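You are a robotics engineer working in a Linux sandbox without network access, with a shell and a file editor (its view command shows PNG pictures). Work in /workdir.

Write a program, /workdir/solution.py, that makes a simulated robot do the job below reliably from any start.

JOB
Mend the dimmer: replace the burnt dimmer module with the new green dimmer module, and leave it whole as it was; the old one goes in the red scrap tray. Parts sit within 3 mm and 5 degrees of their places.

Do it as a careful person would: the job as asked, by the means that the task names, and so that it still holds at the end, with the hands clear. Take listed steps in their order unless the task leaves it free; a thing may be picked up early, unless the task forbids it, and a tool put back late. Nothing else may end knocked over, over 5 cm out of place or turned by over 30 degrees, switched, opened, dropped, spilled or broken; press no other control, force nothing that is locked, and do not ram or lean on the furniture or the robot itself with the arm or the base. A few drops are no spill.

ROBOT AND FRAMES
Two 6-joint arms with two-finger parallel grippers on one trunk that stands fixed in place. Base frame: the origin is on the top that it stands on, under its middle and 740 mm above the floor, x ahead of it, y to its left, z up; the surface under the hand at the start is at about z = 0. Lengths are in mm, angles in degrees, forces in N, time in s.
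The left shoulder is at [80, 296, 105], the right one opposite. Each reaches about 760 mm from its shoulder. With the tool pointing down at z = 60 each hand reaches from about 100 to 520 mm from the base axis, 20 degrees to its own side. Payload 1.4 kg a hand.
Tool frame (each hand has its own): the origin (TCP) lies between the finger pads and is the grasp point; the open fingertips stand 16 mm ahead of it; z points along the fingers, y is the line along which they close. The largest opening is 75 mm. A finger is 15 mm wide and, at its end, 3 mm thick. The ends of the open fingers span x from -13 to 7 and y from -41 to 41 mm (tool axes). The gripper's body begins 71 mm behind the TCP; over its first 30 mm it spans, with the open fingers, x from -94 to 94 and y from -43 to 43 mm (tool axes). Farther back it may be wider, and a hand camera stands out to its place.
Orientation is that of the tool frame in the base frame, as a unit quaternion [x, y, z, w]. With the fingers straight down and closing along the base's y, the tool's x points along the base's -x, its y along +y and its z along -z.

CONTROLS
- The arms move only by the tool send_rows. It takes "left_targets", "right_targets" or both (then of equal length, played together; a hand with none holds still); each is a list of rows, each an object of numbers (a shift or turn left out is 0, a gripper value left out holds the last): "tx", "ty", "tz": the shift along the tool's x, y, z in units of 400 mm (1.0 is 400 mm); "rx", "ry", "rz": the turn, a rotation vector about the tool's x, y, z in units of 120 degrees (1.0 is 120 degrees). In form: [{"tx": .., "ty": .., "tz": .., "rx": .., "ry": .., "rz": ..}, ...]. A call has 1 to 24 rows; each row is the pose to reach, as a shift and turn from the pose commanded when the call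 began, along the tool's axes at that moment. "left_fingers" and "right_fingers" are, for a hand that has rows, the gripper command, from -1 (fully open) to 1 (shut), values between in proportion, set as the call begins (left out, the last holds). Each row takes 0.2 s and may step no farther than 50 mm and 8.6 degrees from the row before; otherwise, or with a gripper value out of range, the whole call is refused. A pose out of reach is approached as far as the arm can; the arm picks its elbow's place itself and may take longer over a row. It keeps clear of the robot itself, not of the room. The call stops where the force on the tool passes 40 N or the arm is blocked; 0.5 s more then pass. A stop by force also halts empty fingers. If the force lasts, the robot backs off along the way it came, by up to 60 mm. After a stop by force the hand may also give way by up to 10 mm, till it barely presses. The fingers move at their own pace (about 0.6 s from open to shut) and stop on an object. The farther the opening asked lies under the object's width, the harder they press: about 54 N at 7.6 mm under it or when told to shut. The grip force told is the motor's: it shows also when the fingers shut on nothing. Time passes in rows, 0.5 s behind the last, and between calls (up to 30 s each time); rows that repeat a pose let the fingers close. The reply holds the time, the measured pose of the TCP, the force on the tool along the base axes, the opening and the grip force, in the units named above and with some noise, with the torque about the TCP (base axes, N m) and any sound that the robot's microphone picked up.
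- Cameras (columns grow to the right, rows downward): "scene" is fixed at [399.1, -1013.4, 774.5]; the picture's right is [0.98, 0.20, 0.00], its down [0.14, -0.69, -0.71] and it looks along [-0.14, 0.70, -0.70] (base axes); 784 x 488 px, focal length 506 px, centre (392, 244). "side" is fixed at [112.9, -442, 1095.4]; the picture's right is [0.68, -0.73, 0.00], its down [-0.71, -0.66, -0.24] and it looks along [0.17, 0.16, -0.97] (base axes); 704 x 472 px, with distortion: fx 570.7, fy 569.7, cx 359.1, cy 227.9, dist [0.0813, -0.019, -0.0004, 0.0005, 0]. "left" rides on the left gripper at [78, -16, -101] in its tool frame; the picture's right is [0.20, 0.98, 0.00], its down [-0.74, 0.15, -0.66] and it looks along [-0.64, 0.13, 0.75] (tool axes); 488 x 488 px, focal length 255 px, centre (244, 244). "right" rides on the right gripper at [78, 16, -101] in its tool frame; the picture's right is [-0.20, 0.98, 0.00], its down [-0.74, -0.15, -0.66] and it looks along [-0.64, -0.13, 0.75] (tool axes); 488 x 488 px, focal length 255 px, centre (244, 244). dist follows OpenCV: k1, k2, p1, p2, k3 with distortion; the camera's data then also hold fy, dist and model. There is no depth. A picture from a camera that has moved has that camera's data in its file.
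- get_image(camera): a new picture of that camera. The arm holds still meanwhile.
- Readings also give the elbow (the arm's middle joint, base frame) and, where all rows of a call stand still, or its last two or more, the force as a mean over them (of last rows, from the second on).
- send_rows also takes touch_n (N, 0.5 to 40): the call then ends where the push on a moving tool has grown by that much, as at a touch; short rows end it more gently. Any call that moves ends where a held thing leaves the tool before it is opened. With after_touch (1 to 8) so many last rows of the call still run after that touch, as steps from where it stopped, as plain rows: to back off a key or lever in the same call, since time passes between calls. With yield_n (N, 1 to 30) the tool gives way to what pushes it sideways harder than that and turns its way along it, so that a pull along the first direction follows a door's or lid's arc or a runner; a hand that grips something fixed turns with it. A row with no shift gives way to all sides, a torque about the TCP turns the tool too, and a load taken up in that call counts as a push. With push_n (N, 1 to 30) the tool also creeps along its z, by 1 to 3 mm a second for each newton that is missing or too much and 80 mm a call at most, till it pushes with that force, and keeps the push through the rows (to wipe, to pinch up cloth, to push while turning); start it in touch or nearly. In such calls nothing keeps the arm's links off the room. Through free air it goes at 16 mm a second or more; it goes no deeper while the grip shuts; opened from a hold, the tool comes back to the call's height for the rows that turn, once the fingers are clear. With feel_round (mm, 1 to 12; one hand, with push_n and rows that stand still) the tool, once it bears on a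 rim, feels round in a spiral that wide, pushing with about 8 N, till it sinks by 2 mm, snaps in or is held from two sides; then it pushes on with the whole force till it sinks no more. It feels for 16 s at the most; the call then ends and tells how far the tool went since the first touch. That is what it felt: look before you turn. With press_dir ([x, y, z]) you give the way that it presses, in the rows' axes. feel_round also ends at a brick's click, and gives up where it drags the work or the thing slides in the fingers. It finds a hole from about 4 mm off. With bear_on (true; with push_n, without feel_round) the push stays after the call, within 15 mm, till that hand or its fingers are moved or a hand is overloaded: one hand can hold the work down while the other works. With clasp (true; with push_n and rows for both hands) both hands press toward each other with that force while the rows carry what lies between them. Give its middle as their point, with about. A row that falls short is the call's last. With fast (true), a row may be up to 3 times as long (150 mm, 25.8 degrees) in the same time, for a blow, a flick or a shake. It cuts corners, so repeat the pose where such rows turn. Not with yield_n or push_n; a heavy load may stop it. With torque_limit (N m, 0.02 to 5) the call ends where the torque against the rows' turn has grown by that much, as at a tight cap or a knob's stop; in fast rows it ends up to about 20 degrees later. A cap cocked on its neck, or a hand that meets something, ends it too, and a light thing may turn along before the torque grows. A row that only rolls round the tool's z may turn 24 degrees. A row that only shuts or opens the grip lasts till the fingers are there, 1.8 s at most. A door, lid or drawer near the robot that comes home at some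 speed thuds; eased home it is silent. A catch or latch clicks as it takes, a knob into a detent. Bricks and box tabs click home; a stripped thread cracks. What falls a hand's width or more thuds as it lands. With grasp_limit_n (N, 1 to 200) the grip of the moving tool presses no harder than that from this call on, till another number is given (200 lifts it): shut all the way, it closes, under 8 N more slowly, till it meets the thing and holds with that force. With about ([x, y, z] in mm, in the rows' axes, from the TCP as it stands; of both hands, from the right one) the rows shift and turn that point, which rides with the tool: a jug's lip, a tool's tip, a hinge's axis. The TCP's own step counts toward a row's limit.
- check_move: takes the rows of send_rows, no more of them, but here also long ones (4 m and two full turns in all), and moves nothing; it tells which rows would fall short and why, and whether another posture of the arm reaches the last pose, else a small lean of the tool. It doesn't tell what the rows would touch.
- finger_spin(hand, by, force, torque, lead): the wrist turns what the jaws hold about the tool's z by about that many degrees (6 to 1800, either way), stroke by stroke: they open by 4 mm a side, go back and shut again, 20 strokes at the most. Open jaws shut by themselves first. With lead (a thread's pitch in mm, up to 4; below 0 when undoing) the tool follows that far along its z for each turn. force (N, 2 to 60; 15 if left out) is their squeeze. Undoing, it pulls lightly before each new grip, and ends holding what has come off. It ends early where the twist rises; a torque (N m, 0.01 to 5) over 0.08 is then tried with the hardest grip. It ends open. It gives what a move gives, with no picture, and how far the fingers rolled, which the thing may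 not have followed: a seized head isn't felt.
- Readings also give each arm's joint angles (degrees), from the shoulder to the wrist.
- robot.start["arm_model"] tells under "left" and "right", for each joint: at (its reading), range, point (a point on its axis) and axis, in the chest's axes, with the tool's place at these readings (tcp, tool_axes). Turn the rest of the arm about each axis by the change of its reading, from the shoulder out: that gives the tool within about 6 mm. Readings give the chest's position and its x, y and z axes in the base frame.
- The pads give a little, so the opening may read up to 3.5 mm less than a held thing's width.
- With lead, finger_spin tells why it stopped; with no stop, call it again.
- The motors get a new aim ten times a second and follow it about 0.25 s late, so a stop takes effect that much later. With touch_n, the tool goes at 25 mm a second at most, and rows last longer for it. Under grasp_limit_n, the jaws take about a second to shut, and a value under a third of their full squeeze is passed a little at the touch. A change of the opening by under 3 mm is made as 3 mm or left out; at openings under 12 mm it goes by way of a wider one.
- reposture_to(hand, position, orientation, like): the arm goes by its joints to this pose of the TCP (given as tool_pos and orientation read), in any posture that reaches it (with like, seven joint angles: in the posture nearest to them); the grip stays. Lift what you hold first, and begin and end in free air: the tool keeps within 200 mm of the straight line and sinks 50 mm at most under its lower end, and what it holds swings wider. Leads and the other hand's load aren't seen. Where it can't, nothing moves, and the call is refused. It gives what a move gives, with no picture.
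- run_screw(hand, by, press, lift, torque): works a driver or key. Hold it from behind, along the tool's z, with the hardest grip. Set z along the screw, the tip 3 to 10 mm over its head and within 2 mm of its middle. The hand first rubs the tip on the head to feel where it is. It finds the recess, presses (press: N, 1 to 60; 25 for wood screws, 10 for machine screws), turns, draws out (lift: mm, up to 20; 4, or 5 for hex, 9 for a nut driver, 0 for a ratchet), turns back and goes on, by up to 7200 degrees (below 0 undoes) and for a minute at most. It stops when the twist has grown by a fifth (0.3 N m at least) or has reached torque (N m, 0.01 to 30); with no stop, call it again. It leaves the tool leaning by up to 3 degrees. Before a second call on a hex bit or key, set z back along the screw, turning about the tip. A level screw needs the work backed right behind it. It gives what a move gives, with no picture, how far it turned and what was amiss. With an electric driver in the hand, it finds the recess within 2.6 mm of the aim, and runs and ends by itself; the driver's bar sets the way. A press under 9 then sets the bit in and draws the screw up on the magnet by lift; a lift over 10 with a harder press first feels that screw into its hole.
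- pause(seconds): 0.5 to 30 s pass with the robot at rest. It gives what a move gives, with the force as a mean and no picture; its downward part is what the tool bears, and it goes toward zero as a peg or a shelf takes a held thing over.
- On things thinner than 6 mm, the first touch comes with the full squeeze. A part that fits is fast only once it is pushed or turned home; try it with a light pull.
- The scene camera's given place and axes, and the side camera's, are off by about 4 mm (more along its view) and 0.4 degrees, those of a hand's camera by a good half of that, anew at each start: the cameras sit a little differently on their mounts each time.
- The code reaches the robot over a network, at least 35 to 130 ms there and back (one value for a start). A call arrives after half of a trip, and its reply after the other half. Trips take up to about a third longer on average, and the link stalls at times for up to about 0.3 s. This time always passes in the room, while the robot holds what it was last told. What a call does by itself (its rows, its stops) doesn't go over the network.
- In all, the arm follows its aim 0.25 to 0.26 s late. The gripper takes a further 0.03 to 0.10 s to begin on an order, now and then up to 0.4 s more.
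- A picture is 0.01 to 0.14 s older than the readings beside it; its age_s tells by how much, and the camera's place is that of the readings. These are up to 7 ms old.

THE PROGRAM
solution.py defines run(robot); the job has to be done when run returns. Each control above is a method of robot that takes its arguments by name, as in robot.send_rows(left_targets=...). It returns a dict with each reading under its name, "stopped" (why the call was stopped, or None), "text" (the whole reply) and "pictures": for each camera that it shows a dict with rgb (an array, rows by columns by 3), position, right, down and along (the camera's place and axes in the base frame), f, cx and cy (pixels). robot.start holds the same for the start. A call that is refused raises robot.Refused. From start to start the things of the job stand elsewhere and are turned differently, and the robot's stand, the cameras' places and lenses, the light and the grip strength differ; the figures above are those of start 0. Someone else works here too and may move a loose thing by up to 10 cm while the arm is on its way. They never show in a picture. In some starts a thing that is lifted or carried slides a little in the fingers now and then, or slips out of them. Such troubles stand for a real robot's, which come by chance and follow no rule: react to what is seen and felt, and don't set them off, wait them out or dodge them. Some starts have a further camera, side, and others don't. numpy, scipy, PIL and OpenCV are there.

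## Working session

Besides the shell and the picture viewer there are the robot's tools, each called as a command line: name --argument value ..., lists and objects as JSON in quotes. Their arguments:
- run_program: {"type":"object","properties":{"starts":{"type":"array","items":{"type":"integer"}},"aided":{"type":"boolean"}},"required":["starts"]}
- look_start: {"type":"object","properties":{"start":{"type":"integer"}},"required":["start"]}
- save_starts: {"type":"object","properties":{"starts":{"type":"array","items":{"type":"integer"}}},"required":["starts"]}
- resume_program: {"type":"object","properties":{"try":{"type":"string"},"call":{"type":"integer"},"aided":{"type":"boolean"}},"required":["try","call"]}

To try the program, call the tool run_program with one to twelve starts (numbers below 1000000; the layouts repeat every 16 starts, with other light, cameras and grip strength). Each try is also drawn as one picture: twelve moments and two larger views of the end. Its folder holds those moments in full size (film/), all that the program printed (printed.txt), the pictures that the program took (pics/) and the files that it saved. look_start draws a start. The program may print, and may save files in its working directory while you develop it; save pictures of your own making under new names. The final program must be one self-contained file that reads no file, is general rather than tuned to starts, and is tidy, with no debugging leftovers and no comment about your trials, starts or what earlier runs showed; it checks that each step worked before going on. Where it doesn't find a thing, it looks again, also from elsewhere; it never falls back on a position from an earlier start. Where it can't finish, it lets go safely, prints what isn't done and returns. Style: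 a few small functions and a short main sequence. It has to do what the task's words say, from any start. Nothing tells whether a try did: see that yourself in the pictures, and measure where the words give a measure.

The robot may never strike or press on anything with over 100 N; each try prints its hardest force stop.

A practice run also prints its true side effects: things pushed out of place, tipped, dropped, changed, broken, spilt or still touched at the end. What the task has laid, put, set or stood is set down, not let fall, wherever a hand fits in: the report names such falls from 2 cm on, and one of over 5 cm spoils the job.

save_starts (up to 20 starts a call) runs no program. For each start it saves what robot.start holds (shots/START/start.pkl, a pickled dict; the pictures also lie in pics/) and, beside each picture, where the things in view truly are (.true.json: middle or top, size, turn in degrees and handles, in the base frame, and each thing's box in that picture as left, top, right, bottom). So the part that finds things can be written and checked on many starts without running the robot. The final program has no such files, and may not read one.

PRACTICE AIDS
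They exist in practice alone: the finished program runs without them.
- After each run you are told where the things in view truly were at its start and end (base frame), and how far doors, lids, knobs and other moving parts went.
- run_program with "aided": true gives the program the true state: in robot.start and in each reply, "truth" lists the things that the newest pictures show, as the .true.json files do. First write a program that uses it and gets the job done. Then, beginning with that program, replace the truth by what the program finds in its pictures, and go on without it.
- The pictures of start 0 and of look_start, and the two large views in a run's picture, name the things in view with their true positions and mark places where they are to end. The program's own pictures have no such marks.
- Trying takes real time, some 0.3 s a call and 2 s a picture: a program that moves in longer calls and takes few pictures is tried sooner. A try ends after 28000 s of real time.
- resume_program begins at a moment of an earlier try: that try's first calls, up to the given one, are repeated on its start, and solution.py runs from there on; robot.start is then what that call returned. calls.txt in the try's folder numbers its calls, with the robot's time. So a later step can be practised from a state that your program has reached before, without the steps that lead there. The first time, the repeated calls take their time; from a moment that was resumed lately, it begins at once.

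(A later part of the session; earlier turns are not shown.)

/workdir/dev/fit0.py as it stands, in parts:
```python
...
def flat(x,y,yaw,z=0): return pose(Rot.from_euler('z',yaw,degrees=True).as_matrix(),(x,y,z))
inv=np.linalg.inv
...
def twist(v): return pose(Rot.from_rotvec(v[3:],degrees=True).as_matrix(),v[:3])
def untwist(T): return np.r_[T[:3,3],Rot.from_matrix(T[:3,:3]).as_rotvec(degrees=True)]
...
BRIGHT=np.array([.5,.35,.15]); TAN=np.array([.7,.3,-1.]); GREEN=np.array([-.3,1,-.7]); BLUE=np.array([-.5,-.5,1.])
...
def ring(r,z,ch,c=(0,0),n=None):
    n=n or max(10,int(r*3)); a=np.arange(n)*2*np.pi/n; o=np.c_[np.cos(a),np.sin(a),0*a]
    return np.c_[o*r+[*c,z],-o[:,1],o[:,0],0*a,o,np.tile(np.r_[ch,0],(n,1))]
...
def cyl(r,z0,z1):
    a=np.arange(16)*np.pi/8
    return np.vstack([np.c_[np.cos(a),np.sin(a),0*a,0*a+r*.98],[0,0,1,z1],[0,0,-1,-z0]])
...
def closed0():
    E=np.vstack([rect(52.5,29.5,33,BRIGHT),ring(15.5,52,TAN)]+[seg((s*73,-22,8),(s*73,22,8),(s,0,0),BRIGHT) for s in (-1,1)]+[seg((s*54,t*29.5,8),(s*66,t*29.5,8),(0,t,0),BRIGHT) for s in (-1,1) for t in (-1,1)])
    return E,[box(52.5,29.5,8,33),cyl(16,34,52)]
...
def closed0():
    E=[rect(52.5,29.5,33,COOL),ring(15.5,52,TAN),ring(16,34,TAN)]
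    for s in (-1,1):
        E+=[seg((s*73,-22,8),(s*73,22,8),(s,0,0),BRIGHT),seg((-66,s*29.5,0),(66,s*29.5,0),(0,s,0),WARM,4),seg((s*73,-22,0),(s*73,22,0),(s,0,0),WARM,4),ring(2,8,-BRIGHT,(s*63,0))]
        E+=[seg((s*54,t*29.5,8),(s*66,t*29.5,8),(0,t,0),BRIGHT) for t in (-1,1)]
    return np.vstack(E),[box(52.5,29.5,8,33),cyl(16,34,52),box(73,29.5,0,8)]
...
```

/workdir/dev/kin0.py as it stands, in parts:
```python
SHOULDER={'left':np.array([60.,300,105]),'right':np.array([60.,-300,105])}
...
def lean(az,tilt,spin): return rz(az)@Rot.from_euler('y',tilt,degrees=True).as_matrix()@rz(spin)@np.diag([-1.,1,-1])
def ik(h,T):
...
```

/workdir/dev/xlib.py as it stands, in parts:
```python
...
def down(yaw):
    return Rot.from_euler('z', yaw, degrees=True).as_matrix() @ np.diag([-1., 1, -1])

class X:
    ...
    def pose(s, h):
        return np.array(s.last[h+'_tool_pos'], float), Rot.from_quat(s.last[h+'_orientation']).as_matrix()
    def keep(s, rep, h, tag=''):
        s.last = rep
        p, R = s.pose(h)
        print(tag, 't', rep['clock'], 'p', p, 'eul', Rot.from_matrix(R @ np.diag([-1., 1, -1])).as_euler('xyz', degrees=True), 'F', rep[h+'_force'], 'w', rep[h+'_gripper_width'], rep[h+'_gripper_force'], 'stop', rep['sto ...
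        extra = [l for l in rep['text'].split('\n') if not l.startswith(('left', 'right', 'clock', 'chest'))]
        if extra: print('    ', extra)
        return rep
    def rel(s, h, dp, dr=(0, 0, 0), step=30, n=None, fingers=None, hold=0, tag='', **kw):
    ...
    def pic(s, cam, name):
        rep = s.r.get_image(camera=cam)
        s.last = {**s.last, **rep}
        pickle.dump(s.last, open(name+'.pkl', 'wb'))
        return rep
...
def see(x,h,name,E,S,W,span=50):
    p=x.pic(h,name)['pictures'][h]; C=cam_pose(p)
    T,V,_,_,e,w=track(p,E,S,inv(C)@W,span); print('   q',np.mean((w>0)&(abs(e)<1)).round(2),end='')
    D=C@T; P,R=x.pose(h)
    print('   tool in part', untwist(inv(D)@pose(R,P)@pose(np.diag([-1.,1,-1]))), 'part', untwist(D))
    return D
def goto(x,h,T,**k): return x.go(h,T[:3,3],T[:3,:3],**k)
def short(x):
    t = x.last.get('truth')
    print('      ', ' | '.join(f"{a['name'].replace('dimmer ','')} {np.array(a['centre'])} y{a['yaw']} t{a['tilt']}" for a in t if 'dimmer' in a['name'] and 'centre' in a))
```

```bash
cd /workdir; R=$(ls -d runs/* | tail -1); echo $R; sed 's/green module [^|]*| //' $R/printed.txt | cut -c1-330
```

```text
runs/007_start12
 t 38.1 p [251.2 -63.6  24.1] eul [  54.4    -0.32 -128.59] F [-16.0, 13.8, 24.7] w 0.0 39.7 stop None []
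       base [319. -88.   6.] y-32.0 t0 | cover [319. -88.  21.] y-32.0 t0 | knob [319. -88.  43.] y-32.0 t0
 t 39.9 p [251.5 -63.9  23.9] eul [  54.83   -0.37 -128.39] F [-18.0, 14.6, 25.5] w 0.0 39.9 stop None []
 t 41.4 p [323.5 -88.1  52.5] eul [  1.05   0.09 -34.55] F [1.5, -3.5, -0.7] w 31.0 52.5 stop None []
         L [255.4, -67.8, 23.3] [-17.4, 14.3, 25.1]
       base [324. -92.   6.] y-32.0 t0 | cover [324. -92.  21.] y-32.0 t0 | knob [324. -92.  43.] y-33.0 t0
 t 43.1 p [328.  -91.4  54. ] eul [  0.81  -1.07 -34.7 ] F [1.6, -4.7, -4.3] w 31.0 51.7 stop None []
         L [260.2, -72.1, 24.2] [-12.9, 11.1, 23.7]
       base [330. -96.   7.] y-32.0 t1 | cover [330. -95.  22.] y-32.0 t1 | knob [330. -95.  44.] y-33.0 t1
 t 44.7 p [332.2 -92.2  56.5] eul [  0.54  -1.75 -34.45] F [1.8, -3.8, -7.4] w 31.0 52.1 stop None []
         L [263.8, -75.3, 27.2] [-8.3, 7.2, 19.6]
       base [336. -97.  10.] y-30.0 t3 | cover [335. -96.  25.] y-30.0 t3 | knob [334. -96.  47.] y-32.0 t3
 t 46.2 p [333.3 -91.5  61.3] eul [  0.72  -1.94 -34.45] F [-0.8, -4.0, -10.2] w 31.0 52.2 stop None []
         L [266.0, -76.8, 28.0] [-6.2, 5.6, 18.3]
       base [339. -97.  15.] y-28.0 t7 | cover [337. -96.  29.] y-28.0 t7 | knob [335. -95.  51.] y-32.0 t7
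 t 47.9 p [322.6 -87.5  80.9] eul [  0.28   1.41 -34.44] F [-0.6, -0.6, -1.4] w 31.0 51.9 stop None []
     ['heard: pop']
         L [266.8, -77.8, 26.1] [-5.8, 5.3, 17.1]
       base [340. -98.   6.] y-28.0 t0 | cover [340. -98.  21.] y-28.0 t0 | knob [323. -90.  71.] y-31.0 t3
 t 49.5 p [320.6 -86.1  87.5] eul [  0.     1.56 -33.97] F [0.0, 0.5, -1.3] w 31.0 52.7 stop None []
         L [266.8, -77.9, 26.2] [-4.9, 5.7, 16.9]
       base [340. -98.   6.] y-28.0 t0 | cover [340. -98.  21.] y-28.0 t0 | knob [321. -89.  77.] y-31.0 t3
 t 51.0 p [320.4 -86.1  95.8] eul [  0.     1.56 -33.97] F [-0.3, 0.1, -0.9] w 31.0 51.8 stop None []
         L [266.9, -78.0, 26.2] [-5.7, 6.1, 17.0]
       base [341. -98.   6.] y-28.0 t0 | cover [341. -98.  21.] y-28.0 t0 | knob [321. -89.  86.] y-31.0 t3
 t 52.6 p [320.5 -86.3 104. ] eul [  0.     1.56 -33.97] F [-0.7, -0.1, -0.8] w 31.0 51.9 stop None []
         L [266.9, -78.0, 26.2] [-5.1, 6.2, 17.2]
       base [341. -98.   6.] y-28.0 t0 | cover [341. -98.  21.] y-28.0 t0 | knob [321. -89.  94.] y-31.0 t3
 t 54.2 p [320.8 -86.2 111.4] eul [  0.     1.56 -33.97] F [-0.1, 0.2, -0.3] w 31.0 52.0 stop None []
         L [267.0, -78.1, 26.2] [-5.3, 6.1, 16.8]
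       base [341. -98.   6.] y-28.0 t0 | cover [341. -98.  21.] y-28.0 t0 | knob [321. -88. 102.] y-31.0 t3
```

```bash
cd /workdir; cat > dev/e6.py <<'EOF'
def run(robot):
    x = X(robot); g='left'
    P,R=x.pose(g); C=pose(R,P); log=[]
    def to(T,hold=3,**kw):
        nonlocal C
        v=untwist(inv(C)@T); n=int(max(1,np.ceil(np.linalg.norm(v[:3])/20),np.ceil(np.linalg.norm(v[3:])/6)))
        rows=[dict(zip(('tx','ty','tz','rx','ry','rz'),map(float,np.r_[v[:3]/400,v[3:]/120]*k/n))) for k in range(1,n+1)]
        rep=x.keep(robot.send_rows(left_targets=rows+rows[-1:]*hold,**kw),g); C=T
        log.append((C,{k:v for k,v in rep.items() if k.startswith('left')}))
    to(pose(lean(100,20,90),(300,200,90)),left_fingers=1)
    to(pose(lean(100,30,90),(300,100,50)))
    T0=pose(lean(100,30,90),(300,100,15))
    to(T0)
    for d in ((0,0,-15),(0,0,-30),(0,15,-40),(10,25,-50),(-10,25,-50),(0,40,-60),(0,0,-30),(0,0,0),(0,0,40)):
        to(pose(p=d)@T0)
    T0=pose(lean(180,10,160),(330,200,15))
    to(pose(p=(0,0,40))@T0); to(T0)
    for d in ((0,0,-10),(0,0,-20),(10,0,-25),(-10,0,-25),(0,10,-25),(0,-10,-25),(0,0,0),(0,0,40)):
        to(pose(p=d)@T0)
    rng=np.random.default_rng(0); T=C
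    for i in range(24):
        T=pose(p=rng.normal(size=3)*(1.5 if i<12 else 5))@T; to(T,hold=0)
    pickle.dump(log,open('log.pkl','wb'))
EOF
cat dev/xlib.py dev/fit0.py dev/kin0.py dev/e6.py > solution.py
```

```text
(no output)
```

run_program --starts '[6]' --aided true

```text
start 6: the program crashed; ended at 0 s after 1 calls; force stops 0; side effects: none; picture: runs/008_start6/film.png
truly, at the start (base frame, mm): dimmer base middle [229.0, -214.0, 6.0], turned -121.0 degrees; green dimmer module middle [314.0, -373.0, 20.0], turned -150.0 degrees; dimmer cover middle [229.0, -214.0, 21.0], turned -121.0 degrees; dimmer knob middle [229.0, -214.0, 43.0], turned -121.0 degrees; red scrap tray top [344.0, 290.0, 4.0], turned -102.0 degrees; scrap tray middle [344.0, 290.0, 15.0], turned -102.0 degrees; masking tape middle [698.0, 290.0, 13.0], turned -6.0 degrees; leaflet middle [600.0, -13.0, 133.0], turned -102.0 degrees; bench bin middle [718.0, 470.0, 30.0], turned -92.0 degrees; bench bin middle [718.0, -530.0, 30.0], turned -88.0 degrees
truly, at the end (base frame, mm): dimmer base middle [229.0, -214.0, 6.0], turned -121.0 degrees; green dimmer module middle [314.0, -373.0, 20.0], turned -150.0 degrees; dimmer cover middle [229.0, -214.0, 21.0], turned -121.0 degrees; dimmer knob middle [229.0, -214.0, 43.0], turned -121.0 degrees; red scrap tray top [344.0, 290.0, 4.0], turned -102.0 degrees; scrap tray middle [344.0, 290.0, 15.0], turned -102.0 degrees; masking tape middle [698.0, 290.0, 13.0], turned -6.0 degrees; leaflet middle [600.0, -13.0, 133.0], turned -102.0 degrees; bench bin middle [718.0, 470.0, 30.0], turned -92.0 degrees; bench bin middle [718.0, -530.0, 30.0], turned -88.0 degrees
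Traceback (most recent call last):
  File "solution.py", line 207, in run
    to(pose(lean(100,20,90),(300,200,90)),left_fingers=1)
    ~~^^^^^^^^^^^^^^^^^^^^^^^^^^^^^^^^^^^^^^^^^^^^^^^^^^^
  File "solution.py", line 205, in to
    rep=x.keep(robot.send_rows(left_targets=rows+rows[-1:]*hold,**kw),g); C=T
               ~~~~~~~~~~~~~~~^^^^^^^^^^^^^^^^^^^^^^^^^^^^^^^^^^^^^^^
Refused: the rows must be a list of 1 to 24 entries
```

```bash
cd /workdir; cat > dev/t5.py <<'EOF'
import sys,pickle,glob; sys.path.insert(0,'dev')
from fit0 import *
exec(open('dev/kin0.py').read())
np.set_printoptions(precision=2, suppress=True, linewidth=200)
log=pickle.load(open(sorted(glob.glob('runs/*/log.pkl'))[-1],'rb'))
A=[];B=[]
for C,r in log:
    M=pose(Rot.from_quat(r['left_orientation']).as_matrix(),r['left_tool_pos'])
    q=ik('left',M)[0]; qc=ik('left',C)[0]
    Ji=np.zeros((6,6))
    for k in range(6):
        v=np.zeros(6); v[k]=1e-3; T=twist(np.r_[0,0,0,v[3:]])@pose(M[:3,:3]); T[:3,3]=M[:3,3]+v[:3]
        Ji[:,k]=np.radians(ik('left',T)[0]-q)/(1e-6 if k<3 else np.radians(1e-3))
    tau=np.linalg.inv(Ji).T@np.r_[r['left_force'],r['left_torque']]
    print('dq',q-qc,'tau',tau,'dp',M[:3,3]-C[:3,3],'F',r['left_force'])
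    A.append(np.radians(q-qc));B.append(tau)
A=np.array(A);B=np.array(B)
for k in range(6):
    c=np.polyfit(A[:,k],B[:,k],1); print(k,c,np.std(np.polyval(c,A[:,k])-B[:,k]).round(3))
EOF
python3 dev/t5.py
```

```text
Traceback (most recent call last):
  File "/workdir/dev/t5.py", line 5, in <module>
    log=pickle.load(open(sorted(glob.glob('runs/*/log.pkl'))[-1],'rb'))
                         ~~~~~~~~~~~~~~~~~~~~~~~~~~~~~~~~~~~^^^^
IndexError: list index out of range
```

```bash
cd /workdir; sed -i 's/lean(100,20,90)/lean(130,20,-110)/; s/lean(100,30,90)/lean(130,30,-100)/g' dev/e6.py; cat dev/xlib.py dev/fit0.py dev/kin0.py dev/e6.py > solution.py
```

```text
(no output)
```

run_program --starts '[5]' --aided true

```text
start 5: the program ran to its end; ended at 56 s after 46 calls; force stops 1, the hardest at 41 N; side effects: none; picture: runs/009_start5/film.png
truly, at the start (base frame, mm): dimmer base middle [264.0, -342.0, 6.0], turned -26.0 degrees; green dimmer module middle [351.0, -526.0, 20.0], turned -93.0 degrees; dimmer cover middle [264.0, -342.0, 21.0], turned -26.0 degrees; dimmer knob middle [264.0, -342.0, 43.0], turned -26.0 degrees; red scrap tray top [182.0, -141.0, 4.0], turned -46.0 degrees; leaflet middle [578.0, -161.0, 133.0], turned -82.0 degrees; scrap tray middle [182.0, -141.0, 15.0], turned -46.0 degrees; masking tape middle [698.0, 190.0, 13.0], turned -6.0 degrees; bench bin middle [718.0, 370.0, 30.0], turned -92.0 degrees
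truly, at the end (base frame, mm): dimmer base middle [264.0, -342.0, 6.0], turned -26.0 degrees; green dimmer module middle [351.0, -526.0, 20.0], turned -93.0 degrees; dimmer cover middle [264.0, -342.0, 21.0], turned -26.0 degrees; dimmer knob middle [264.0, -342.0, 43.0], turned -26.0 degrees; red scrap tray top [182.0, -141.0, 4.0], turned -46.0 degrees; leaflet middle [578.0, -161.0, 133.0], turned -82.0 degrees; scrap tray middle [182.0, -141.0, 15.0], turned -46.0 degrees; masking tape middle [698.0, 190.0, 13.0], turned -6.0 degrees; bench bin middle [718.0, 370.0, 30.0], turned -92.0 degrees
e hardest at 41 N']
 t 43.0 p [325.3 187.3  82.2] eul [ -6.44 -11.06 -21.66] F [-0.3, -0.3, -0.9] w 0.0 0.0 stop None []
     ['stops so far: 1, the hardest at 41 N']
 t 43.8 p [325.3 187.8  82.3] eul [ -6.45 -11.06 -21.54] F [-0.4, -0.5, 0.9] w 0.0 0.1 stop None []
     ['stops so far: 1, the hardest at 41 N']
 t 44.5 p [325.2 187.6  82.3] eul [ -6.45 -11.06 -21.54] F [-0.4, -0.2, -1.3] w 0.0 0.1 stop None []
     ['stops so far: 1, the hardest at 41 N']
 t 45.3 p [325.1 187.1  82.3] eul [ -6.44 -11.06 -21.66] F [2.0, 0.2, 0.3] w 0.0 0.1 stop None []
     ['stops so far: 1, the hardest at 41 N']
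 t 46.1 p [325.  187.1  82.3] eul [ -6.44 -11.06 -21.66] F [0.9, -0.7, 0.6] w 0.0 0.0 stop None []
     ['stops so far: 1, the hardest at 41 N']
 t 46.9 p [324.7 187.2  83.3] eul [ -6.42 -11.17 -21.65] F [1.2, -0.2, 0.2] w 0.0 0.1 stop None []
     ['stops so far: 1, the hardest at 41 N']
 t 47.7 p [329.2 183.3  94.6] eul [ -6.36 -12.   -21.86] F [-2.3, 2.0, -1.2] w 0.0 0.0 stop None []
     ['stops so far: 1, the hardest at 41 N']
 t 48.5 p [335.2 184.2  95.4] eul [ -6.26 -11.97 -21.76] F [-3.0, 0.4, -0.5] w 0.0 0.0 stop None []
     ['stops so far: 1, the hardest at 41 N']
 t 49.2 p [334.  193.2  99.4] eul [ -6.14 -10.87 -21.45] F [-0.3, -0.1, -1.2] w 0.0 0.0 stop None []
     ['stops so far: 1, the hardest at 41 N']
 t 50.0 p [344.6 200.9 105.8] eul [ -5.8  -12.09 -21.44] F [-2.4, 0.3, -0.2] w 0.0 0.0 stop None []
     ['stops so far: 1, the hardest at 41 N']
 t 50.8 p [341.7 201.  106.2] eul [ -5.77 -11.62 -21.47] F [0.5, -0.8, -0.5] w 0.0 0.1 stop None []
     ['stops so far: 1, the hardest at 41 N']
 t 51.6 p [337.6 202.4 109. ] eul [ -5.86 -11.75 -21.45] F [2.1, -0.4, 1.2] w 0.0 0.0 stop None []
     ['stops so far: 1, the hardest at 41 N']
 t 52.4 p [336.2 198.9 108.4] eul [ -5.88 -11.54 -21.69] F [-0.4, 1.4, -0.5] w 0.0 0.1 stop None []
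     ['stops so far: 1, the hardest at 41 N']
 t 53.1 p [333.1 194.4 113.4] eul [ -6.05 -11.12 -21.92] F [-1.1, 0.5, -2.7] w 0.0 0.1 stop None []
     ['stops so far: 1, the hardest at 41 N']
 t 53.9 p [333.4 195.1 113.6] eul [ -6.06 -11.22 -21.68] F [0.5, -0.8, -1.3] w 0.0 0.1 stop None []
     ['stops so far: 1, the hardest at 41 N']
 t 54.7 p [337.8 200.1 117.5] eul [ -5.85 -11.76 -21.56] F [-2.9, -0.3, -1.2] w 0.0 0.0 stop None []
     ['stops so far: 1, the hardest at 41 N']
 t 55.5 p [333.  201.3 120.8] eul [ -5.85 -11.76 -21.56] F [2.4, -0.2, 0.5] w 0.0 0.1 stop None []
     ['stops so far: 1, the hardest at 41 N']
```

```bash
cd /workdir; python3 dev/t5.py
```

```text
dq [0.18 0.38 0.07 0.04 0.46 0.32] tau [ 0.28 -0.12 -0.51 -0.29  0.19  0.01] dp [ 0.   2.3 -2.4] F [1.5, 0.6, 0.6]
dq [ 0.49 -0.38 -0.01 -0.09 -1.    0.73] tau [ 0.19 -0.18 -0.08  0.05  0.03  0.01] dp [0.4 0.  2.9] F [-0.1, 0.9, 0.8]
dq [-0.15 -0.15 -0.5   0.16 -0.77  0.18] tau [ 0.25 -0.18 -0.22 -0.08  0.08  0.01] dp [ 0.5 -3.4  3.9] F [0.5, 0.7, 0.6]
dq [ 0.26 -2.27 -1.29  2.6  -1.41  0.19] tau [ 1.22 -3.98 -2.53 -0.04 -0.43 -0.06] dp [ 0.5 -2.9 15.3] F [-3.1, 7.8, 16.3]
dq [ 1.06 -4.31 -2.11  5.56 -2.96  0.19] tau [ 2.76 -6.62 -2.98  0.7  -0.56  0.04] dp [-0.4 -2.3 26.5] F [-7.7, 18.1, 28.9]
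dq [ 0.72 -4.5  -2.35  4.17 -6.68 -0.84] tau [ 1.25 -6.13 -2.4   0.69 -1.65 -0.15] dp [  0.  -15.3  35.4] F [-10.2, 13.9, 27.6]
dq [  0.21  -6.65  -2.29   6.12 -12.71  -2.14] tau [ 0.22 -0.05 -0.02 -0.02  0.05  0.04] dp [-12.6 -28.9  52.8] F [0.2, 0.9, 0.1]
dq [  0.94  -6.26  -2.99   4.39 -10.43  -1.36] tau [ 0.69 -0.68 -1.72 -0.87  0.26 -0.08] dp [  1.8 -24.9  50.7] F [4.0, -0.4, 1.2]
dq [ -0.65  -7.6   -2.45   4.79 -13.03  -3.38] tau [-0.41 -1.59 -0.75  0.03 -0.86 -0.16] dp [ -6.1 -36.6  59.2] F [-3.3, 0.8, 7.2]
dq [  1.19  -5.97  -1.39   4.68 -10.89  -0.98] tau [-0.24  0.52  0.57  0.15  0.05  0.11] dp [-12.7 -18.5  43.5] F [-0.3, -0.5, -2.0]
dq [  1.63  -5.35  -1.65   4.52 -10.93  -0.86] tau [0.04 0.34 0.27 0.01 0.14 0.04] dp [-13.4 -15.7  42.5] F [0.4, -0.2, -1.4]
dq [  2.99  -3.88  -2.78   4.71 -10.85   0.4 ] tau [-0.08  0.17  0.12 -0.01  0.03 -0.03] dp [-9.2 -9.2 41.3] F [0.1, -0.6, -0.6]
dq [  3.22  -3.47  -2.99   4.14 -11.38   4.21] tau [-0.2   0.42  0.93  0.53 -0.09 -0.04] dp [ -4.6 -12.8  30. ] F [-2.1, 0.1, -1.3]
dq [  2.07  -4.13  -3.75   5.02 -11.02   3.55] tau [-0.2  -0.24 -0.1   0.14 -0.12  0.02] dp [ -1.4 -19.5  35.8] F [-0.6, -0.3, 1.1]
dq [  1.8   -3.96  -3.9    5.31 -11.01   3.28] tau [ 0.14 -0.15 -0.48 -0.3   0.06  0.08] dp [ -1.3 -21.2  35.4] F [1.4, 0.1, 0.3]
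dq [  1.56  -4.28  -3.63   5.23 -10.94   3.03] tau [ 0.04 -0.19 -0.17 -0.01 -0.03  0.03] dp [ -1.3 -22.5  35.6] F [0.1, 0.2, 0.7]
dq [  0.92  -4.34  -2.05   5.03 -10.81   2.35] tau [ 0.16  0.38  0.94  0.6   0.08 -0.03] dp [ -9.9 -22.7  30. ] F [-1.9, 1.3, -0.5]
dq [  1.47  -3.05  -3.65   5.28 -10.79   2.91] tau [ 0.15 -0.34 -0.8  -0.44  0.03  0.04] dp [ -2.8 -22.4  29.1] F [1.9, -0.2, 0.7]
dq [  0.75  -3.96  -2.65   5.22 -10.53   1.97] tau [-0.05 -0.15  0.21  0.33 -0.08 -0.06] dp [ -7.4 -24.2  29.5] F [-1.2, 0.2, 1.1]
dq [  1.2   -4.8   -2.06   4.51 -10.82   2.84] tau [-0.18  0.23  0.61  0.34 -0.1  -0.02] dp [ -7.4 -21.9  31.9] F [-1.6, 0.1, -0.5]
dq [  1.56  -2.35  -2.66   3.89 -10.47   2.68] tau [-0.14  0.08 -0.01 -0.08 -0.07  0.  ] dp [ -5.2 -19.9  22.7] F [0.1, -0.5, -0.4]
dq [  2.81  -1.85  -3.14   3.93 -10.57   3.92] tau [-0.03  0.43  0.38  0.01  0.04 -0.02] dp [ -3.7 -13.   22.9] F [0.0, -0.2, -1.5]
dq [  2.93  -1.87  -3.08   3.9  -10.59   4.04] tau [-0.04  0.63  1.04  0.39  0.04 -0.01] dp [ -3.69 -12.3   22.74] F [-1.7, 0.5, -2.3]
dq [  3.05  -1.92  -3.03   4.   -10.62   4.17] tau [-0.23  0.2   0.02 -0.17 -0.09 -0.02] dp [ -4.15 -11.5   22.8 ] F [0.3, -1.0, -0.9]
dq [  2.75  -2.22  -3.28   4.25 -10.53   3.96] tau [ 0.07  0.06  0.25  0.14 -0.    0.01] dp [ -4.2  -12.92  25.25] F [-0.6, 0.5, -0.3]
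dq [  3.03  -2.05  -3.5    4.17 -10.56   4.24] tau [-0.09 -0.01 -0.28 -0.26 -0.05 -0.04] dp [ -2.4  -11.98  25.39] F [0.8, -0.8, -0.1]
dq [  3.22  -2.05  -4.19   4.68 -10.69   4.43] tau [ 0.11 -0.18 -0.99 -0.73  0.05  0.03] dp [ -0.82 -11.96  28.26] F [3.0, -0.8, 0.5]
dq [  3.33  -2.24  -4.2    4.74 -10.7    4.64] tau [-0.01 -0.16 -0.47 -0.29 -0.04 -0.01] dp [ -0.72 -11.34  29.13] F [1.1, -0.5, 0.5]
dq [  3.11  -2.12  -4.37   4.93 -10.67   4.32] tau [-0.16 -0.19 -0.58 -0.36 -0.13 -0.03] dp [ -1.14 -12.5   29.33] F [1.2, -1.1, 0.6]
dq [  3.11  -2.56  -3.74   4.74 -10.68   4.43] tau [-0.14  0.25  0.29  0.06 -0.09  0.01] dp [ -3.19 -11.61  28.7 ] F [-0.3, -0.3, -0.9]
dq [  3.09  -2.92  -3.62   5.   -10.67   4.3 ] tau [-0.16 -0.23 -0.16  0.05 -0.13 -0.06] dp [ -4.54 -11.25  29.91] F [-0.4, -0.5, 0.9]
dq [  3.26  -2.69  -3.79   4.93 -10.7    4.47] tau [-0.08  0.36  0.42  0.09  0.   -0.02] dp [ -3.26 -10.76  29.58] F [-0.4, -0.2, -1.3]
dq [  3.32  -2.42  -4.15   5.   -10.71   4.64] tau [ 0.21 -0.13 -0.61 -0.45  0.13  0.11] dp [ -1.84 -10.95  29.82] F [2.0, 0.2, 0.3]
dq [  3.2   -2.54  -3.89   4.87 -10.69   4.52] tau [-0.1  -0.2  -0.47 -0.28 -0.11 -0.  ] dp [ -2.75 -11.27  29.29] F [0.9, -0.7, 0.6]
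dq [  3.54  -1.94  -3.88   4.11 -10.73   4.86] tau [ 0.07 -0.14 -0.45 -0.35  0.01  0.02] dp [  0.21 -10.52  26.37] F [1.2, -0.2, 0.2]
dq [  3.64  -3.42  -3.02   3.84 -10.75   5.15] tau [0.23 0.27 1.   0.62 0.19 0.1 ] dp [-2.75 -8.12 30.1 ] F [-2.3, 2.0, -1.2]
dq [  2.99  -3.17  -3.11   3.84 -10.54   4.4 ] tau [-0.19  0.16  0.93  0.71 -0.09 -0.08] dp [ -3.48 -11.13  29.58] F [-3.0, 0.4, -0.5]
dq [  3.28  -1.77  -3.38   4.   -10.39   4.4 ] tau [ 0.    0.26  0.3  -0.01  0.01 -0.05] dp [-3.11 -9.42 23.78] F [-0.3, -0.1, -1.2]
dq [  3.4   -2.5   -3.6    4.02 -10.21   4.48] tau [-0.1   0.02  0.64  0.55 -0.01 -0.06] dp [-1.52 -8.3  28.39] F [-2.4, 0.3, -0.2]
dq [  3.6   -1.36  -4.25   3.95 -10.17   4.72] tau [-0.18  0.11 -0.09 -0.2  -0.09 -0.02] dp [ 1.62 -8.17 25.51] F [0.5, -0.8, -0.5]
dq [  3.76  -0.92  -4.88   4.03 -10.3    4.86] tau [ 0.1  -0.35 -0.89 -0.55  0.03  0.01] dp [ 3.96 -8.75 26.16] F [2.1, -0.4, 1.2]
dq [  3.85  -2.07  -4.24   4.64 -10.34   5.19] tau [0.33 0.15 0.35 0.21 0.23 0.07] dp [-0.92 -6.33 28.87] F [-0.4, 1.4, -0.5]
dq [  4.1   -1.83  -3.63   4.08 -10.54   5.66] tau [0.   0.67 0.94 0.24 0.09 0.04] dp [-1.84 -4.98 25.17] F [-1.1, 0.5, -2.7]
dq [  4.14  -1.34  -4.51   4.36 -10.52   5.48] tau [-0.18  0.35  0.14 -0.18 -0.05 -0.  ] dp [ 0.94 -5.93 26.66] F [0.5, -0.8, -1.3]
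dq [  3.53  -2.22  -3.71   4.1  -10.26   4.74] tau [-0.36  0.31  0.99  0.67 -0.1  -0.05] dp [-2.57 -7.53 27.4 ] F [-2.9, -0.3, -1.2]
dq [  4.16  -0.99  -5.06   4.17 -10.36   5.37] tau [ 0.21 -0.11 -0.73 -0.59  0.1   0.01] dp [ 3.64 -6.59 27.28] F [2.4, -0.2, 0.5]
0 [-7.25  0.41] 0.48
1 [10.57  0.19] 1.426
2 [-3.47 -0.34] 0.893
3 [ 0.59 -0.03] 0.388
4 [-0.87 -0.21] 0.298
5 [ 0.32 -0.02] 0.054
```

```bash
cd /workdir; cat >> dev/kin0.py <<'EOF'
KP=np.array([80,80,80,10,10,10.])
def fk(h,q):
    a,q2,q4,q5,side,roll=np.radians(q); u=np.array([np.cos(a),np.sin(a),0]); Z=np.array([0,0,1.]); n=np.cross(Z,u)
    d=lambda t:np.sin(t)*u+np.cos(t)*Z; psi=q2+q4+q5
    W=SHOULDER[h]+20*u+264*d(q2)+252.25*d(q2+q4-np.radians(13.76))+74*d(psi)
    z=np.cos(side)*d(psi)+np.sin(side)*n; x0=d(psi+np.pi/2); x=np.cos(roll)*x0+np.sin(roll)*np.cross(z,x0)
    R=np.c_[x,np.cross(z,x),z]
    return pose(R,W+R@[44,0,166.3])
def jac(h,q):
    T=fk(h,q); J=[]
    for v in np.eye(6)*1e-3:
        U=fk(h,q+v); J.append(np.r_[(U[:3,3]-T[:3,3])/1000,Rot.from_matrix(U[:3,:3]@T[:3,:3].T).as_rotvec()]/np.radians(1e-3))
    return np.array(J).T
def state(x,h):
    P,R=x.pose(h); q=ik(h,pose(R,P))[0]; W=np.r_[x.last[h+'_force'],x.last[h+'_torque']]
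    return q,W,q-np.degrees(jac(h,q).T@W/KP)
def nudge(x,h,dq,n=4,hold=3,tag='',**kw):
    q,W,qc=state(x,h); C=inv(fk(h,qc))
    V=[untwist(C@fk(h,qc+dq*k/n)) for k in range(1,n+1)]
    rows=[dict(zip(('tx','ty','tz','rx','ry','rz'),map(float,np.r_[v[:3]/400,v[3:]/120]))) for v in V]
    return x.keep(x.r.send_rows(**{h+'_targets':rows+rows[-1:]*hold},**kw),h,tag)
def press(x,h,F,tip=(-3,0,16),gain=1):
    q,W,qc=state(x,h); r=x.pose(h)[1]@np.array(tip)/1000
    return nudge(x,h,-gain*np.degrees(jac(h,q).T@(np.r_[F,np.cross(r,F)]-W)/KP),tag='press')
EOF
cat > dev/e4.py <<'EOF'
def run(robot):
    x = X(robot); h = 'right'; g='left'
    E,S=closed0(); W=flat(313,-82,148)
    G=lambda z,s=0:pose(down(180),(s,0,z))
    R=lean(10,30,80); H=lambda z:pose(R,np.array([61,0,8+z])-R@[-3,0,16])
    Dl=see(x,g,'c1',E,S,W)
    goto(x,g,Dl@H(45),it=1)
    Dl=see(x,g,'c2',E,S,Dl,16)
    goto(x,g,Dl@H(12),it=2,step=10)
    Dl=see(x,g,'c3',E,S,Dl,10)
    goto(x,g,Dl@H(-2),it=2,step=4)
    for F in (4,12,25,25): press(x,g,np.array([0,0,F]))
    Dl=see(x,g,'c3b',E,S,Dl,16); short(x)
    goto(x,h,W@G(100),it=1)
    D=see(x,h,'c4',E,S,W)
    goto(x,h,D@G(70),it=2)
    D=see(x,h,'c5',E,S,D,10)
    goto(x,h,D@G(52),it=2,step=8)
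    x.rel(h,[0,0,0],fingers=1,hold=3)
    x.pic(h,'c6');short(x)
    for i in range(10):
        r=x.rel(h,[0,0,6],step=3,hold=2); print('         L',x.last['left_tool_pos'],x.last['left_force']); x.pic(h,f'd1{i}'); short(x)
        if 'pop' in r['text']: break
    x.rel(h,[0,0,15]); x.pic(h,'d2'); x.pic(g,'d3')
    K=pose(p=(20,-120,0))
    goto(x,h,K@D@G(90)); goto(x,h,K@D@G(19),it=2,step=8); x.pic(h,'d4')
    x.rel(h,[0,0,0],fingers=-1,hold=3); x.rel(h,[0,0,40]); x.pic(h,'d5'); x.rel(h,[0,0,40]);x.pic(h,'d6')
    goto(x,h,D@G(85),it=1)
    x.pic(h,'d7'); short(x)
EOF
cat dev/xlib.py dev/fit0.py dev/kin0.py dev/e4.py > solution.py
```

```text
(no output)
```

resume_program --try "005_start12" --call 8 --aided true

```text
start 12: the program ran to its end; ended at 56 s after 46 calls; force stops 0; side effects: dim base is still touched; picture: runs/010_start12/film.png
truly, at the start (base frame, mm): dimmer base middle [313.0, -82.0, 6.0], turned -32.0 degrees; green dimmer module middle [258.0, -452.0, 20.0], turned -61.0 degrees; dimmer cover middle [313.0, -82.0, 21.0], turned -32.0 degrees; dimmer knob middle [313.0, -82.0, 43.0], turned -32.0 degrees; red scrap tray top [344.0, 306.0, 4.0], turned -51.0 degrees; scrap tray middle [344.0, 306.0, 15.0], turned -51.0 degrees; masking tape middle [698.0, 290.0, 13.0], turned -6.0 degrees; leaflet middle [591.0, -30.0, 133.0], turned -104.0 degrees; bench bin middle [718.0, 470.0, 30.0], turned -92.0 degrees; bench bin middle [718.0, -530.0, 30.0], turned -88.0 degrees
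truly, at the end (base frame, mm): dimmer base middle [312.0, -81.0, 6.0], turned -32.0 degrees; green dimmer module middle [258.0, -452.0, 20.0], turned -61.0 degrees; dimmer cover middle [312.0, -81.0, 21.0], turned -32.0 degrees; dimmer knob middle [329.0, -200.0, 9.0], turned -33.0 degrees; burnt dimmer module middle [313.0, -81.0, 24.0], turned -32.0 degrees; red scrap tray top [344.0, 306.0, 4.0], turned -51.0 degrees; leaflet middle [591.0, -30.0, 133.0], turned -104.0 degrees; scrap tray middle [344.0, 306.0, 15.0], turned -51.0 degrees
 w 31.0 51.7 stop None []
         L [240.8, -58.6, 20.2] [0.8, -1.1, 25.6]
       base [313. -82.   6.] y-32.0 t0 | green module [ 258. -452.   20.] y-61.0 t0 | cover [313. -82.  21.] y-32.0 t0 | knob [313. -82.  43.] y-32.0 t0
 t 38.2 p [311.2 -78.4  52.6] eul [  0.96   1.6  -33.23] F [-2.6, -1.3, -4.9] w 31.0 51.2 stop None []
         L [240.8, -58.6, 20.2] [0.6, -1.2, 25.2]
       base [313. -82.   6.] y-32.0 t0 | green module [ 258. -452.   20.] y-61.0 t0 | cover [313. -82.  21.] y-32.0 t0 | knob [313. -82.  43.] y-32.0 t0
 t 39.8 p [310.9 -78.7  52.9] eul [  0.81   1.68 -33.23] F [-4.6, -0.6, -8.5] w 31.0 51.8 stop None []
         L [240.8, -58.6, 20.2] [0.8, -1.4, 24.6]
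       base [313. -82.   6.] y-32.0 t0 | green module [ 258. -452.   20.] y-61.0 t0 | cover [313. -82.  21.] y-32.0 t0 | knob [313. -82.  43.] y-32.0 t0
 t 41.4 p [310.  -78.4  54.8] eul [  0.53   1.83 -33.13] F [-3.6, -2.0, -12.0] w 31.0 52.4 stop None []
         L [240.7, -58.4, 20.5] [0.9, -0.5, 25.6]
       base [313. -81.   8.] y-32.0 t1 | green module [ 258. -452.   20.] y-61.0 t0 | cover [312. -81.  22.] y-32.0 t1 | knob [312. -81.  45.] y-32.0 t1
 t 43.2 p [313.3 -77.6  68.6] eul [  0.7    1.65 -33.23] F [0.1, 0.4, -0.8] w 31.0 52.2 stop None []
     ['heard: pop']
         L [240.5, -58.4, 20.2] [0.6, -1.3, 25.2]
       base [312. -81.   6.] y-32.0 t0 | green module [ 258. -452.   20.] y-61.0 t0 | cover [312. -81.  21.] y-32.0 t0 | knob [315. -80.  58.] y-32.0 t2
 t 44.2 p [312.6 -78.6  82.5] eul [  0.17   1.84 -33.24] F [-0.7, 0.0, -2.3] w 31.0 51.6 stop None []
 t 46.1 p [ 337.4 -196.1   91.2] eul [  1.31   1.59 -33.7 ] F [2.0, 0.8, 0.5] w 31.0 51.9 stop None []
 t 48.7 p [ 330.4 -196.4   23.9] eul [  2.16   0.78 -33.81] F [-0.3, -0.6, 1.3] w 31.0 51.8 stop None []
 t 49.7 p [ 328.4 -196.2   16.6] eul [  1.     1.86 -33.59] F [-3.5, -1.0, 1.9] w 31.0 51.8 stop None []
 t 51.5 p [ 318.5 -210.8   19.1] eul [ -2.81   2.5  -34.17] F [-3.1, -4.2, 5.1] w 74.6 0.1 stop None []
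 t 52.5 p [ 327.6 -201.5   45.5] eul [ -0.15   2.47 -33.72] F [-0.3, -0.6, -2.7] w 74.9 0.1 stop None []
 t 53.7 p [ 327.3 -201.1   84.8] eul [ -0.     2.39 -33.61] F [-0.7, 0.0, -1.3] w 74.9 0.1 stop None []
 t 55.5 p [313.9 -76.4  92.9] eul [  2.87   1.59 -33.57] F [-0.6, -0.2, -0.3] w 74.9 0.0 stop None []
       base [312. -81.   6.] y-32.0 t0 | green module [ 258. -452.   20.] y-61.0 t0 | cover [312. -81.  21.] y-32.0 t0 | knob [ 329. -200.    9.] y-33.0 t0 | burnt module [313. -81.  24.] y-32.0 t0
```

```bash
cd /workdir; R=$(ls -d runs/* | tail -1); echo $R; sed 's/green module [^|]*| //' $R/printed.txt | cut -c1-230 | head -32; tail -1 $R/calls.txt
```

```text
runs/010_start12
   q 0.89   tool in part [102.04 -19.36  81.82  29.11  27.92  76.96] part [ 303.05 -101.98   14.73   -2.56    4.18  146.56]
 t 13.8 p [242.  -59.7  73.6] eul [  31.85    1.78 -123.  ] F [-0.1, 3.1, -1.1] w 0.0 40.6 stop None []
   q 0.8   tool in part [72.39  2.1  65.75 19.79 26.05 87.16] part [ 304.54 -101.54   11.11   -2.42    3.8   146.44]
 t 15.5 p [247.4 -61.4  45.7] eul [  31.95    2.72 -122.2 ] F [0.1, -0.3, 1.1] w 0.0 40.1 stop None []
 t 16.5 p [247.9 -60.8  42.6] eul [  32.07    2.55 -121.82] F [-0.7, -0.6, 0.4] w 0.0 39.7 stop None []
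   q 0.81   tool in part [66.49 -1.45 35.67 18.9  27.   87.84] part [ 303.27 -100.6    10.26   -2.65    4.02  146.6 ]
 t 18.2 p [248.4 -60.7  32.2] eul [  32.96    2.81 -121.55] F [-0.5, 0.2, 2.9] w 0.0 40.0 stop None []
 t 19.2 p [248.4 -60.6  31.8] eul [  33.29    2.88 -121.46] F [-1.4, -0.4, 5.8] w 0.0 40.2 stop None []
press t 21.2 p [247.1 -61.5  31.7] eul [  33.51    2.83 -121.68] F [-0.7, 2.5, 5.2] w 0.0 40.5 stop None []
press t 23.3 p [246.  -60.5  29. ] eul [  32.78    2.64 -122.03] F [0.8, -1.9, 10.9] w 0.0 39.9 stop None []
press t 25.4 p [242.8 -58.2  22.4] eul [  31.65    2.92 -122.31] F [-1.5, 1.1, 22.7] w 0.0 39.9 stop None []
press t 27.4 p [240.8 -58.6  20.2] eul [  31.37    3.01 -122.62] F [0.4, -1.3, 25.2] w 0.0 39.8 stop None []
   q 0.46   tool in part [76.15 -2.71 23.62 20.05 29.44 88.04] part [ 301.13 -105.09   -3.54    1.25    3.11  145.18]
       base [313. -82.   6.] y-32.0 t0 | cover [313. -82.  21.] y-32.0 t0 | knob [313. -82.  43.] y-32.0 t0
 t 28.8 p [313.7 -84.9  96.6] eul [ -1.32   0.46 -31.8 ] F [2.0, 1.3, 0.7] w 49.0 0.2 stop None []
   q 0.78   tool in part [  -4.79    5.61   99.02   -1.7     4.16 -178.05] part [311.87 -74.2   -2.1    1.47  -2.29 146.26]
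 t 30.0 p [312.3 -77.2  67.5] eul [  0.83   1.21 -33.96] F [3.3, 2.3, 0.9] w 49.0 0.1 stop None []
 t 30.9 p [312.7 -76.2  67.2] eul [  1.42   1.63 -33.95] F [-0.7, -0.4, -0.2] w 49.0 0.2 stop None []
   q 0.71   tool in part [  1.17  -0.83  69.72  -0.14   0.23 179.79] part [312.51 -75.21  -2.53   1.47  -2.23 146.22]
 t 32.4 p [314.3 -74.5  55.3] eul [  2.5    1.24 -33.83] F [0.5, 1.4, 1.2] w 49.0 0.1 stop None []
 t 33.2 p [313.6 -75.6  52.2] eul [  1.85   1.4  -33.47] F [-0.4, -0.1, 2.8] w 49.0 0.0 stop None []
 t 34.9 p [311.8 -77.8  52.3] eul [  1.21   1.56 -33.12] F [-0.1, -0.2, 3.8] w 31.0 52.6 stop None []
       base [313. -82.   6.] y-32.0 t0 | cover [313. -82.  21.] y-32.0 t0 | knob [313. -82.  43.] y-32.0 t0
 t 36.6 p [311.8 -78.   52.5] eul [  1.21   1.56 -33.12] F [-2.7, -1.1, -0.1] w 31.0 51.7 stop None []
         L [240.8, -58.6, 20.2] [0.8, -1.1, 25.6]
       base [313. -82.   6.] y-32.0 t0 | cover [313. -82.  21.] y-32.0 t0 | knob [313. -82.  43.] y-32.0 t0
 t 38.2 p [311.2 -78.4  52.6] eul [  0.96   1.6  -33.23] F [-2.6, -1.3, -4.9] w 31.0 51.2 stop None []
         L [240.8, -58.6, 20.2] [0.6, -1.2, 25.2]
       base [313. -82.   6.] y-32.0 t0 | cover [313. -82.  21.] y-32.0 t0 | knob [313. -82.  43.] y-32.0 t0
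 t 39.8 p [310.9 -78.7  52.9] eul [  0.81   1.68 -33.23] F [-4.6, -0.6, -8.5] w 31.0 51.8 stop None []
         L [240.8, -58.6, 20.2] [0.8, -1.4, 24.6]
       base [313. -82.   6.] y-32.0 t0 | cover [313. -82.  21.] y-32.0 t0 | knob [313. -82.  43.] y-32.0 t0
54 55.6 s get_image
```

```bash
cd /workdir; cat > dev/pk.py <<'EOF'
import sys, cv2, numpy as np, pickle, os
# pk.py dir cols scale crop(x0,y0,x1,y1) names...
d, cols, sc, crop = sys.argv[1], int(sys.argv[2]), float(sys.argv[3]), [int(a) for a in sys.argv[4].split(',')]
ims=[]
for n in sys.argv[5:]:
    P=pickle.load(open(f'{d}/{n}.pkl','rb'))['pictures']; p=list(P.values())[0]
    im=p['rgb'][crop[1]:crop[3],crop[0]:crop[2],::-1]
    im=cv2.resize(im,None,fx=sc,fy=sc,interpolation=cv2.INTER_CUBIC)
    cv2.putText(im,n,(5,18),0,.6,(0,255,255),2); ims.append(im)
while len(ims)%cols: ims.append(np.zeros_like(ims[0]))
cv2.imwrite('v/m.png',np.vstack([np.hstack(ims[i:i+cols]) for i in range(0,len(ims),cols)]))
EOF
python3 dev/pk.py runs/010_start12 3 1.5 80,20,420,340 c3b d2 d3 d4 d5 d7
```

```text
(no output)
```

View /workdir/v/m.png

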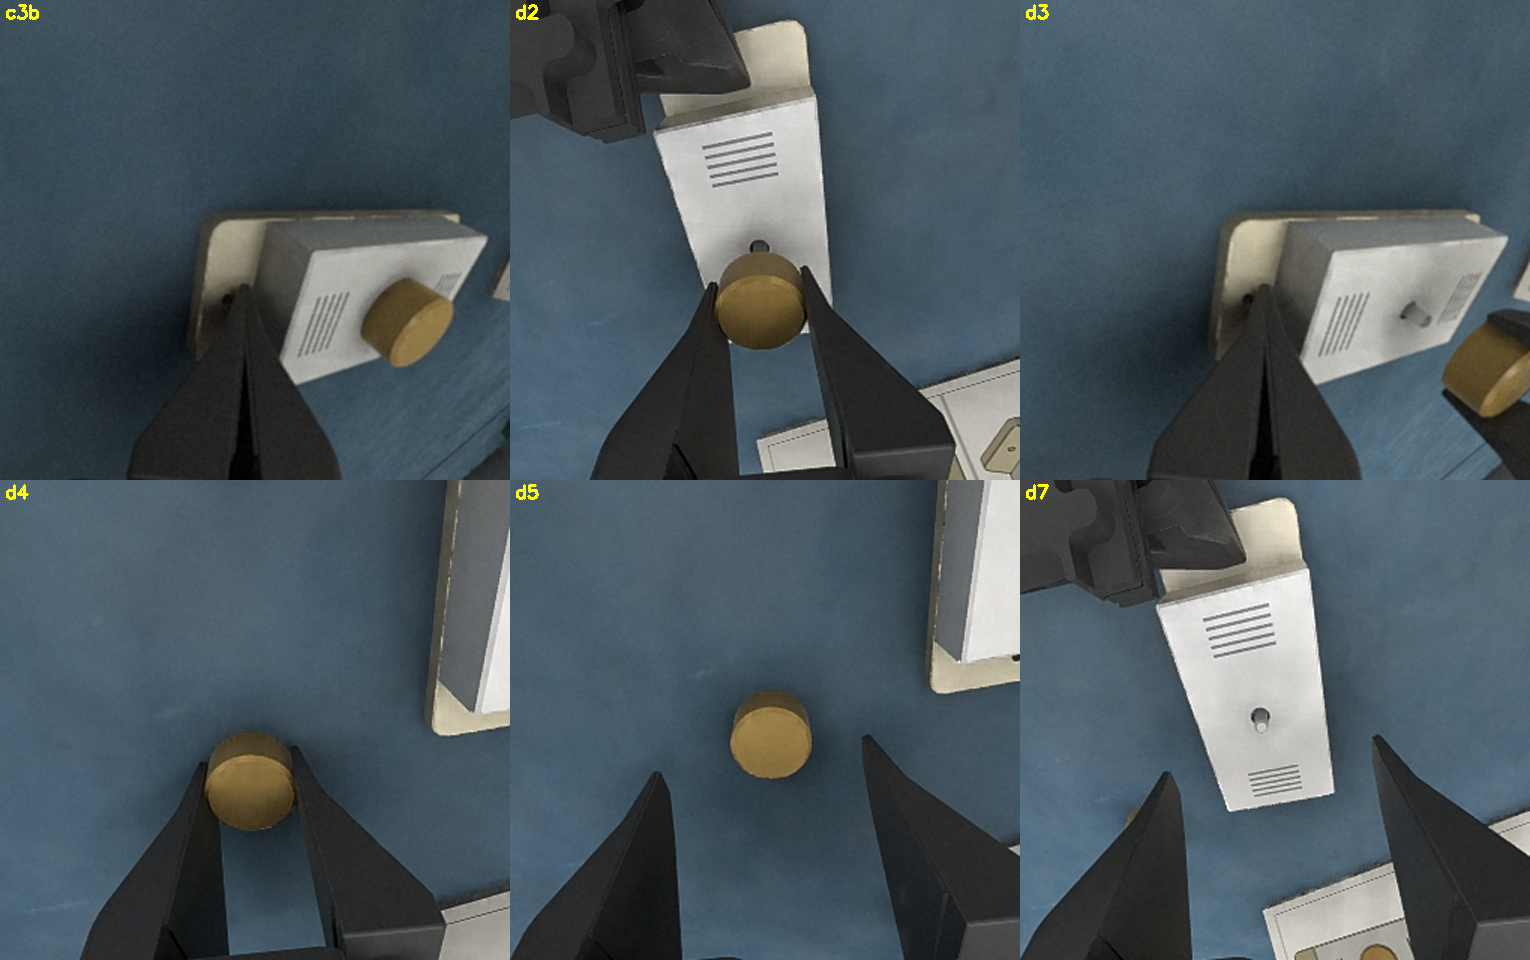

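```bash
cd /workdir; cat >> dev/fit0.py <<'EOF'
def noknob0():
    E,S=closed0(); E=E[np.hypot(E[:,0],E[:,1])>17]
    return np.vstack([E,ring(4,33,-BRIGHT)]),[S[0],S[2],cyl(3,33,43)]
EOF
cat > dev/e7.py <<'EOF'
def pull(x,h,name,n=12):
    for i in range(n):
        r=x.rel(h,[0,0,6],step=3,hold=2); x.pic(h,f'{name}{i}'); short(x)
        if 'pop' in r['text'] or (i>2 and abs(r[h+'_force'][2])<3): break
def run(robot):
    x = X(robot); h = 'right'; g='left'
    E,S=noknob0(); W=flat(313,-82,148)
    G=lambda z,s=0:pose(down(180),(s,0,z))
    D=see(x,h,'c4',E,S,W)
    goto(x,h,D@G(60),it=2)
    D=see(x,h,'c5',E,S,D,10)
    goto(x,h,D@G(32),it=2,step=8)
    x.rel(h,[0,0,0],fingers=1,hold=3)
    x.pic(h,'c6');short(x)
    pull(x,h,'p')
    x.rel(h,[0,0,10]); x.pic(h,'d1'); x.pic(g,'d1l')
    x.rel(h,[0,0,20]); x.pic(h,'d2'); x.pic(g,'d3')
    K=pose(p=(-110,-110,0))
    goto(x,h,D@G(100,-40)); goto(x,h,K@D@G(100)); goto(x,h,K@D@G(27),it=2,step=8); x.pic(h,'d4')
    x.rel(h,[0,0,0],fingers=-1,hold=3); x.rel(h,[0,0,40]); x.pic(h,'d5'); x.rel(h,[0,0,40]);x.pic(h,'d6')
    goto(x,h,D@G(100),it=1); x.pic(h,'d7');
    goto(x,h,D@G(70),it=1); x.pic(h,'d8'); x.pic(g,'d9'); short(x)
EOF
cat dev/xlib.py dev/fit0.py dev/kin0.py dev/e7.py > solution.py
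```

```text
(no output)
```

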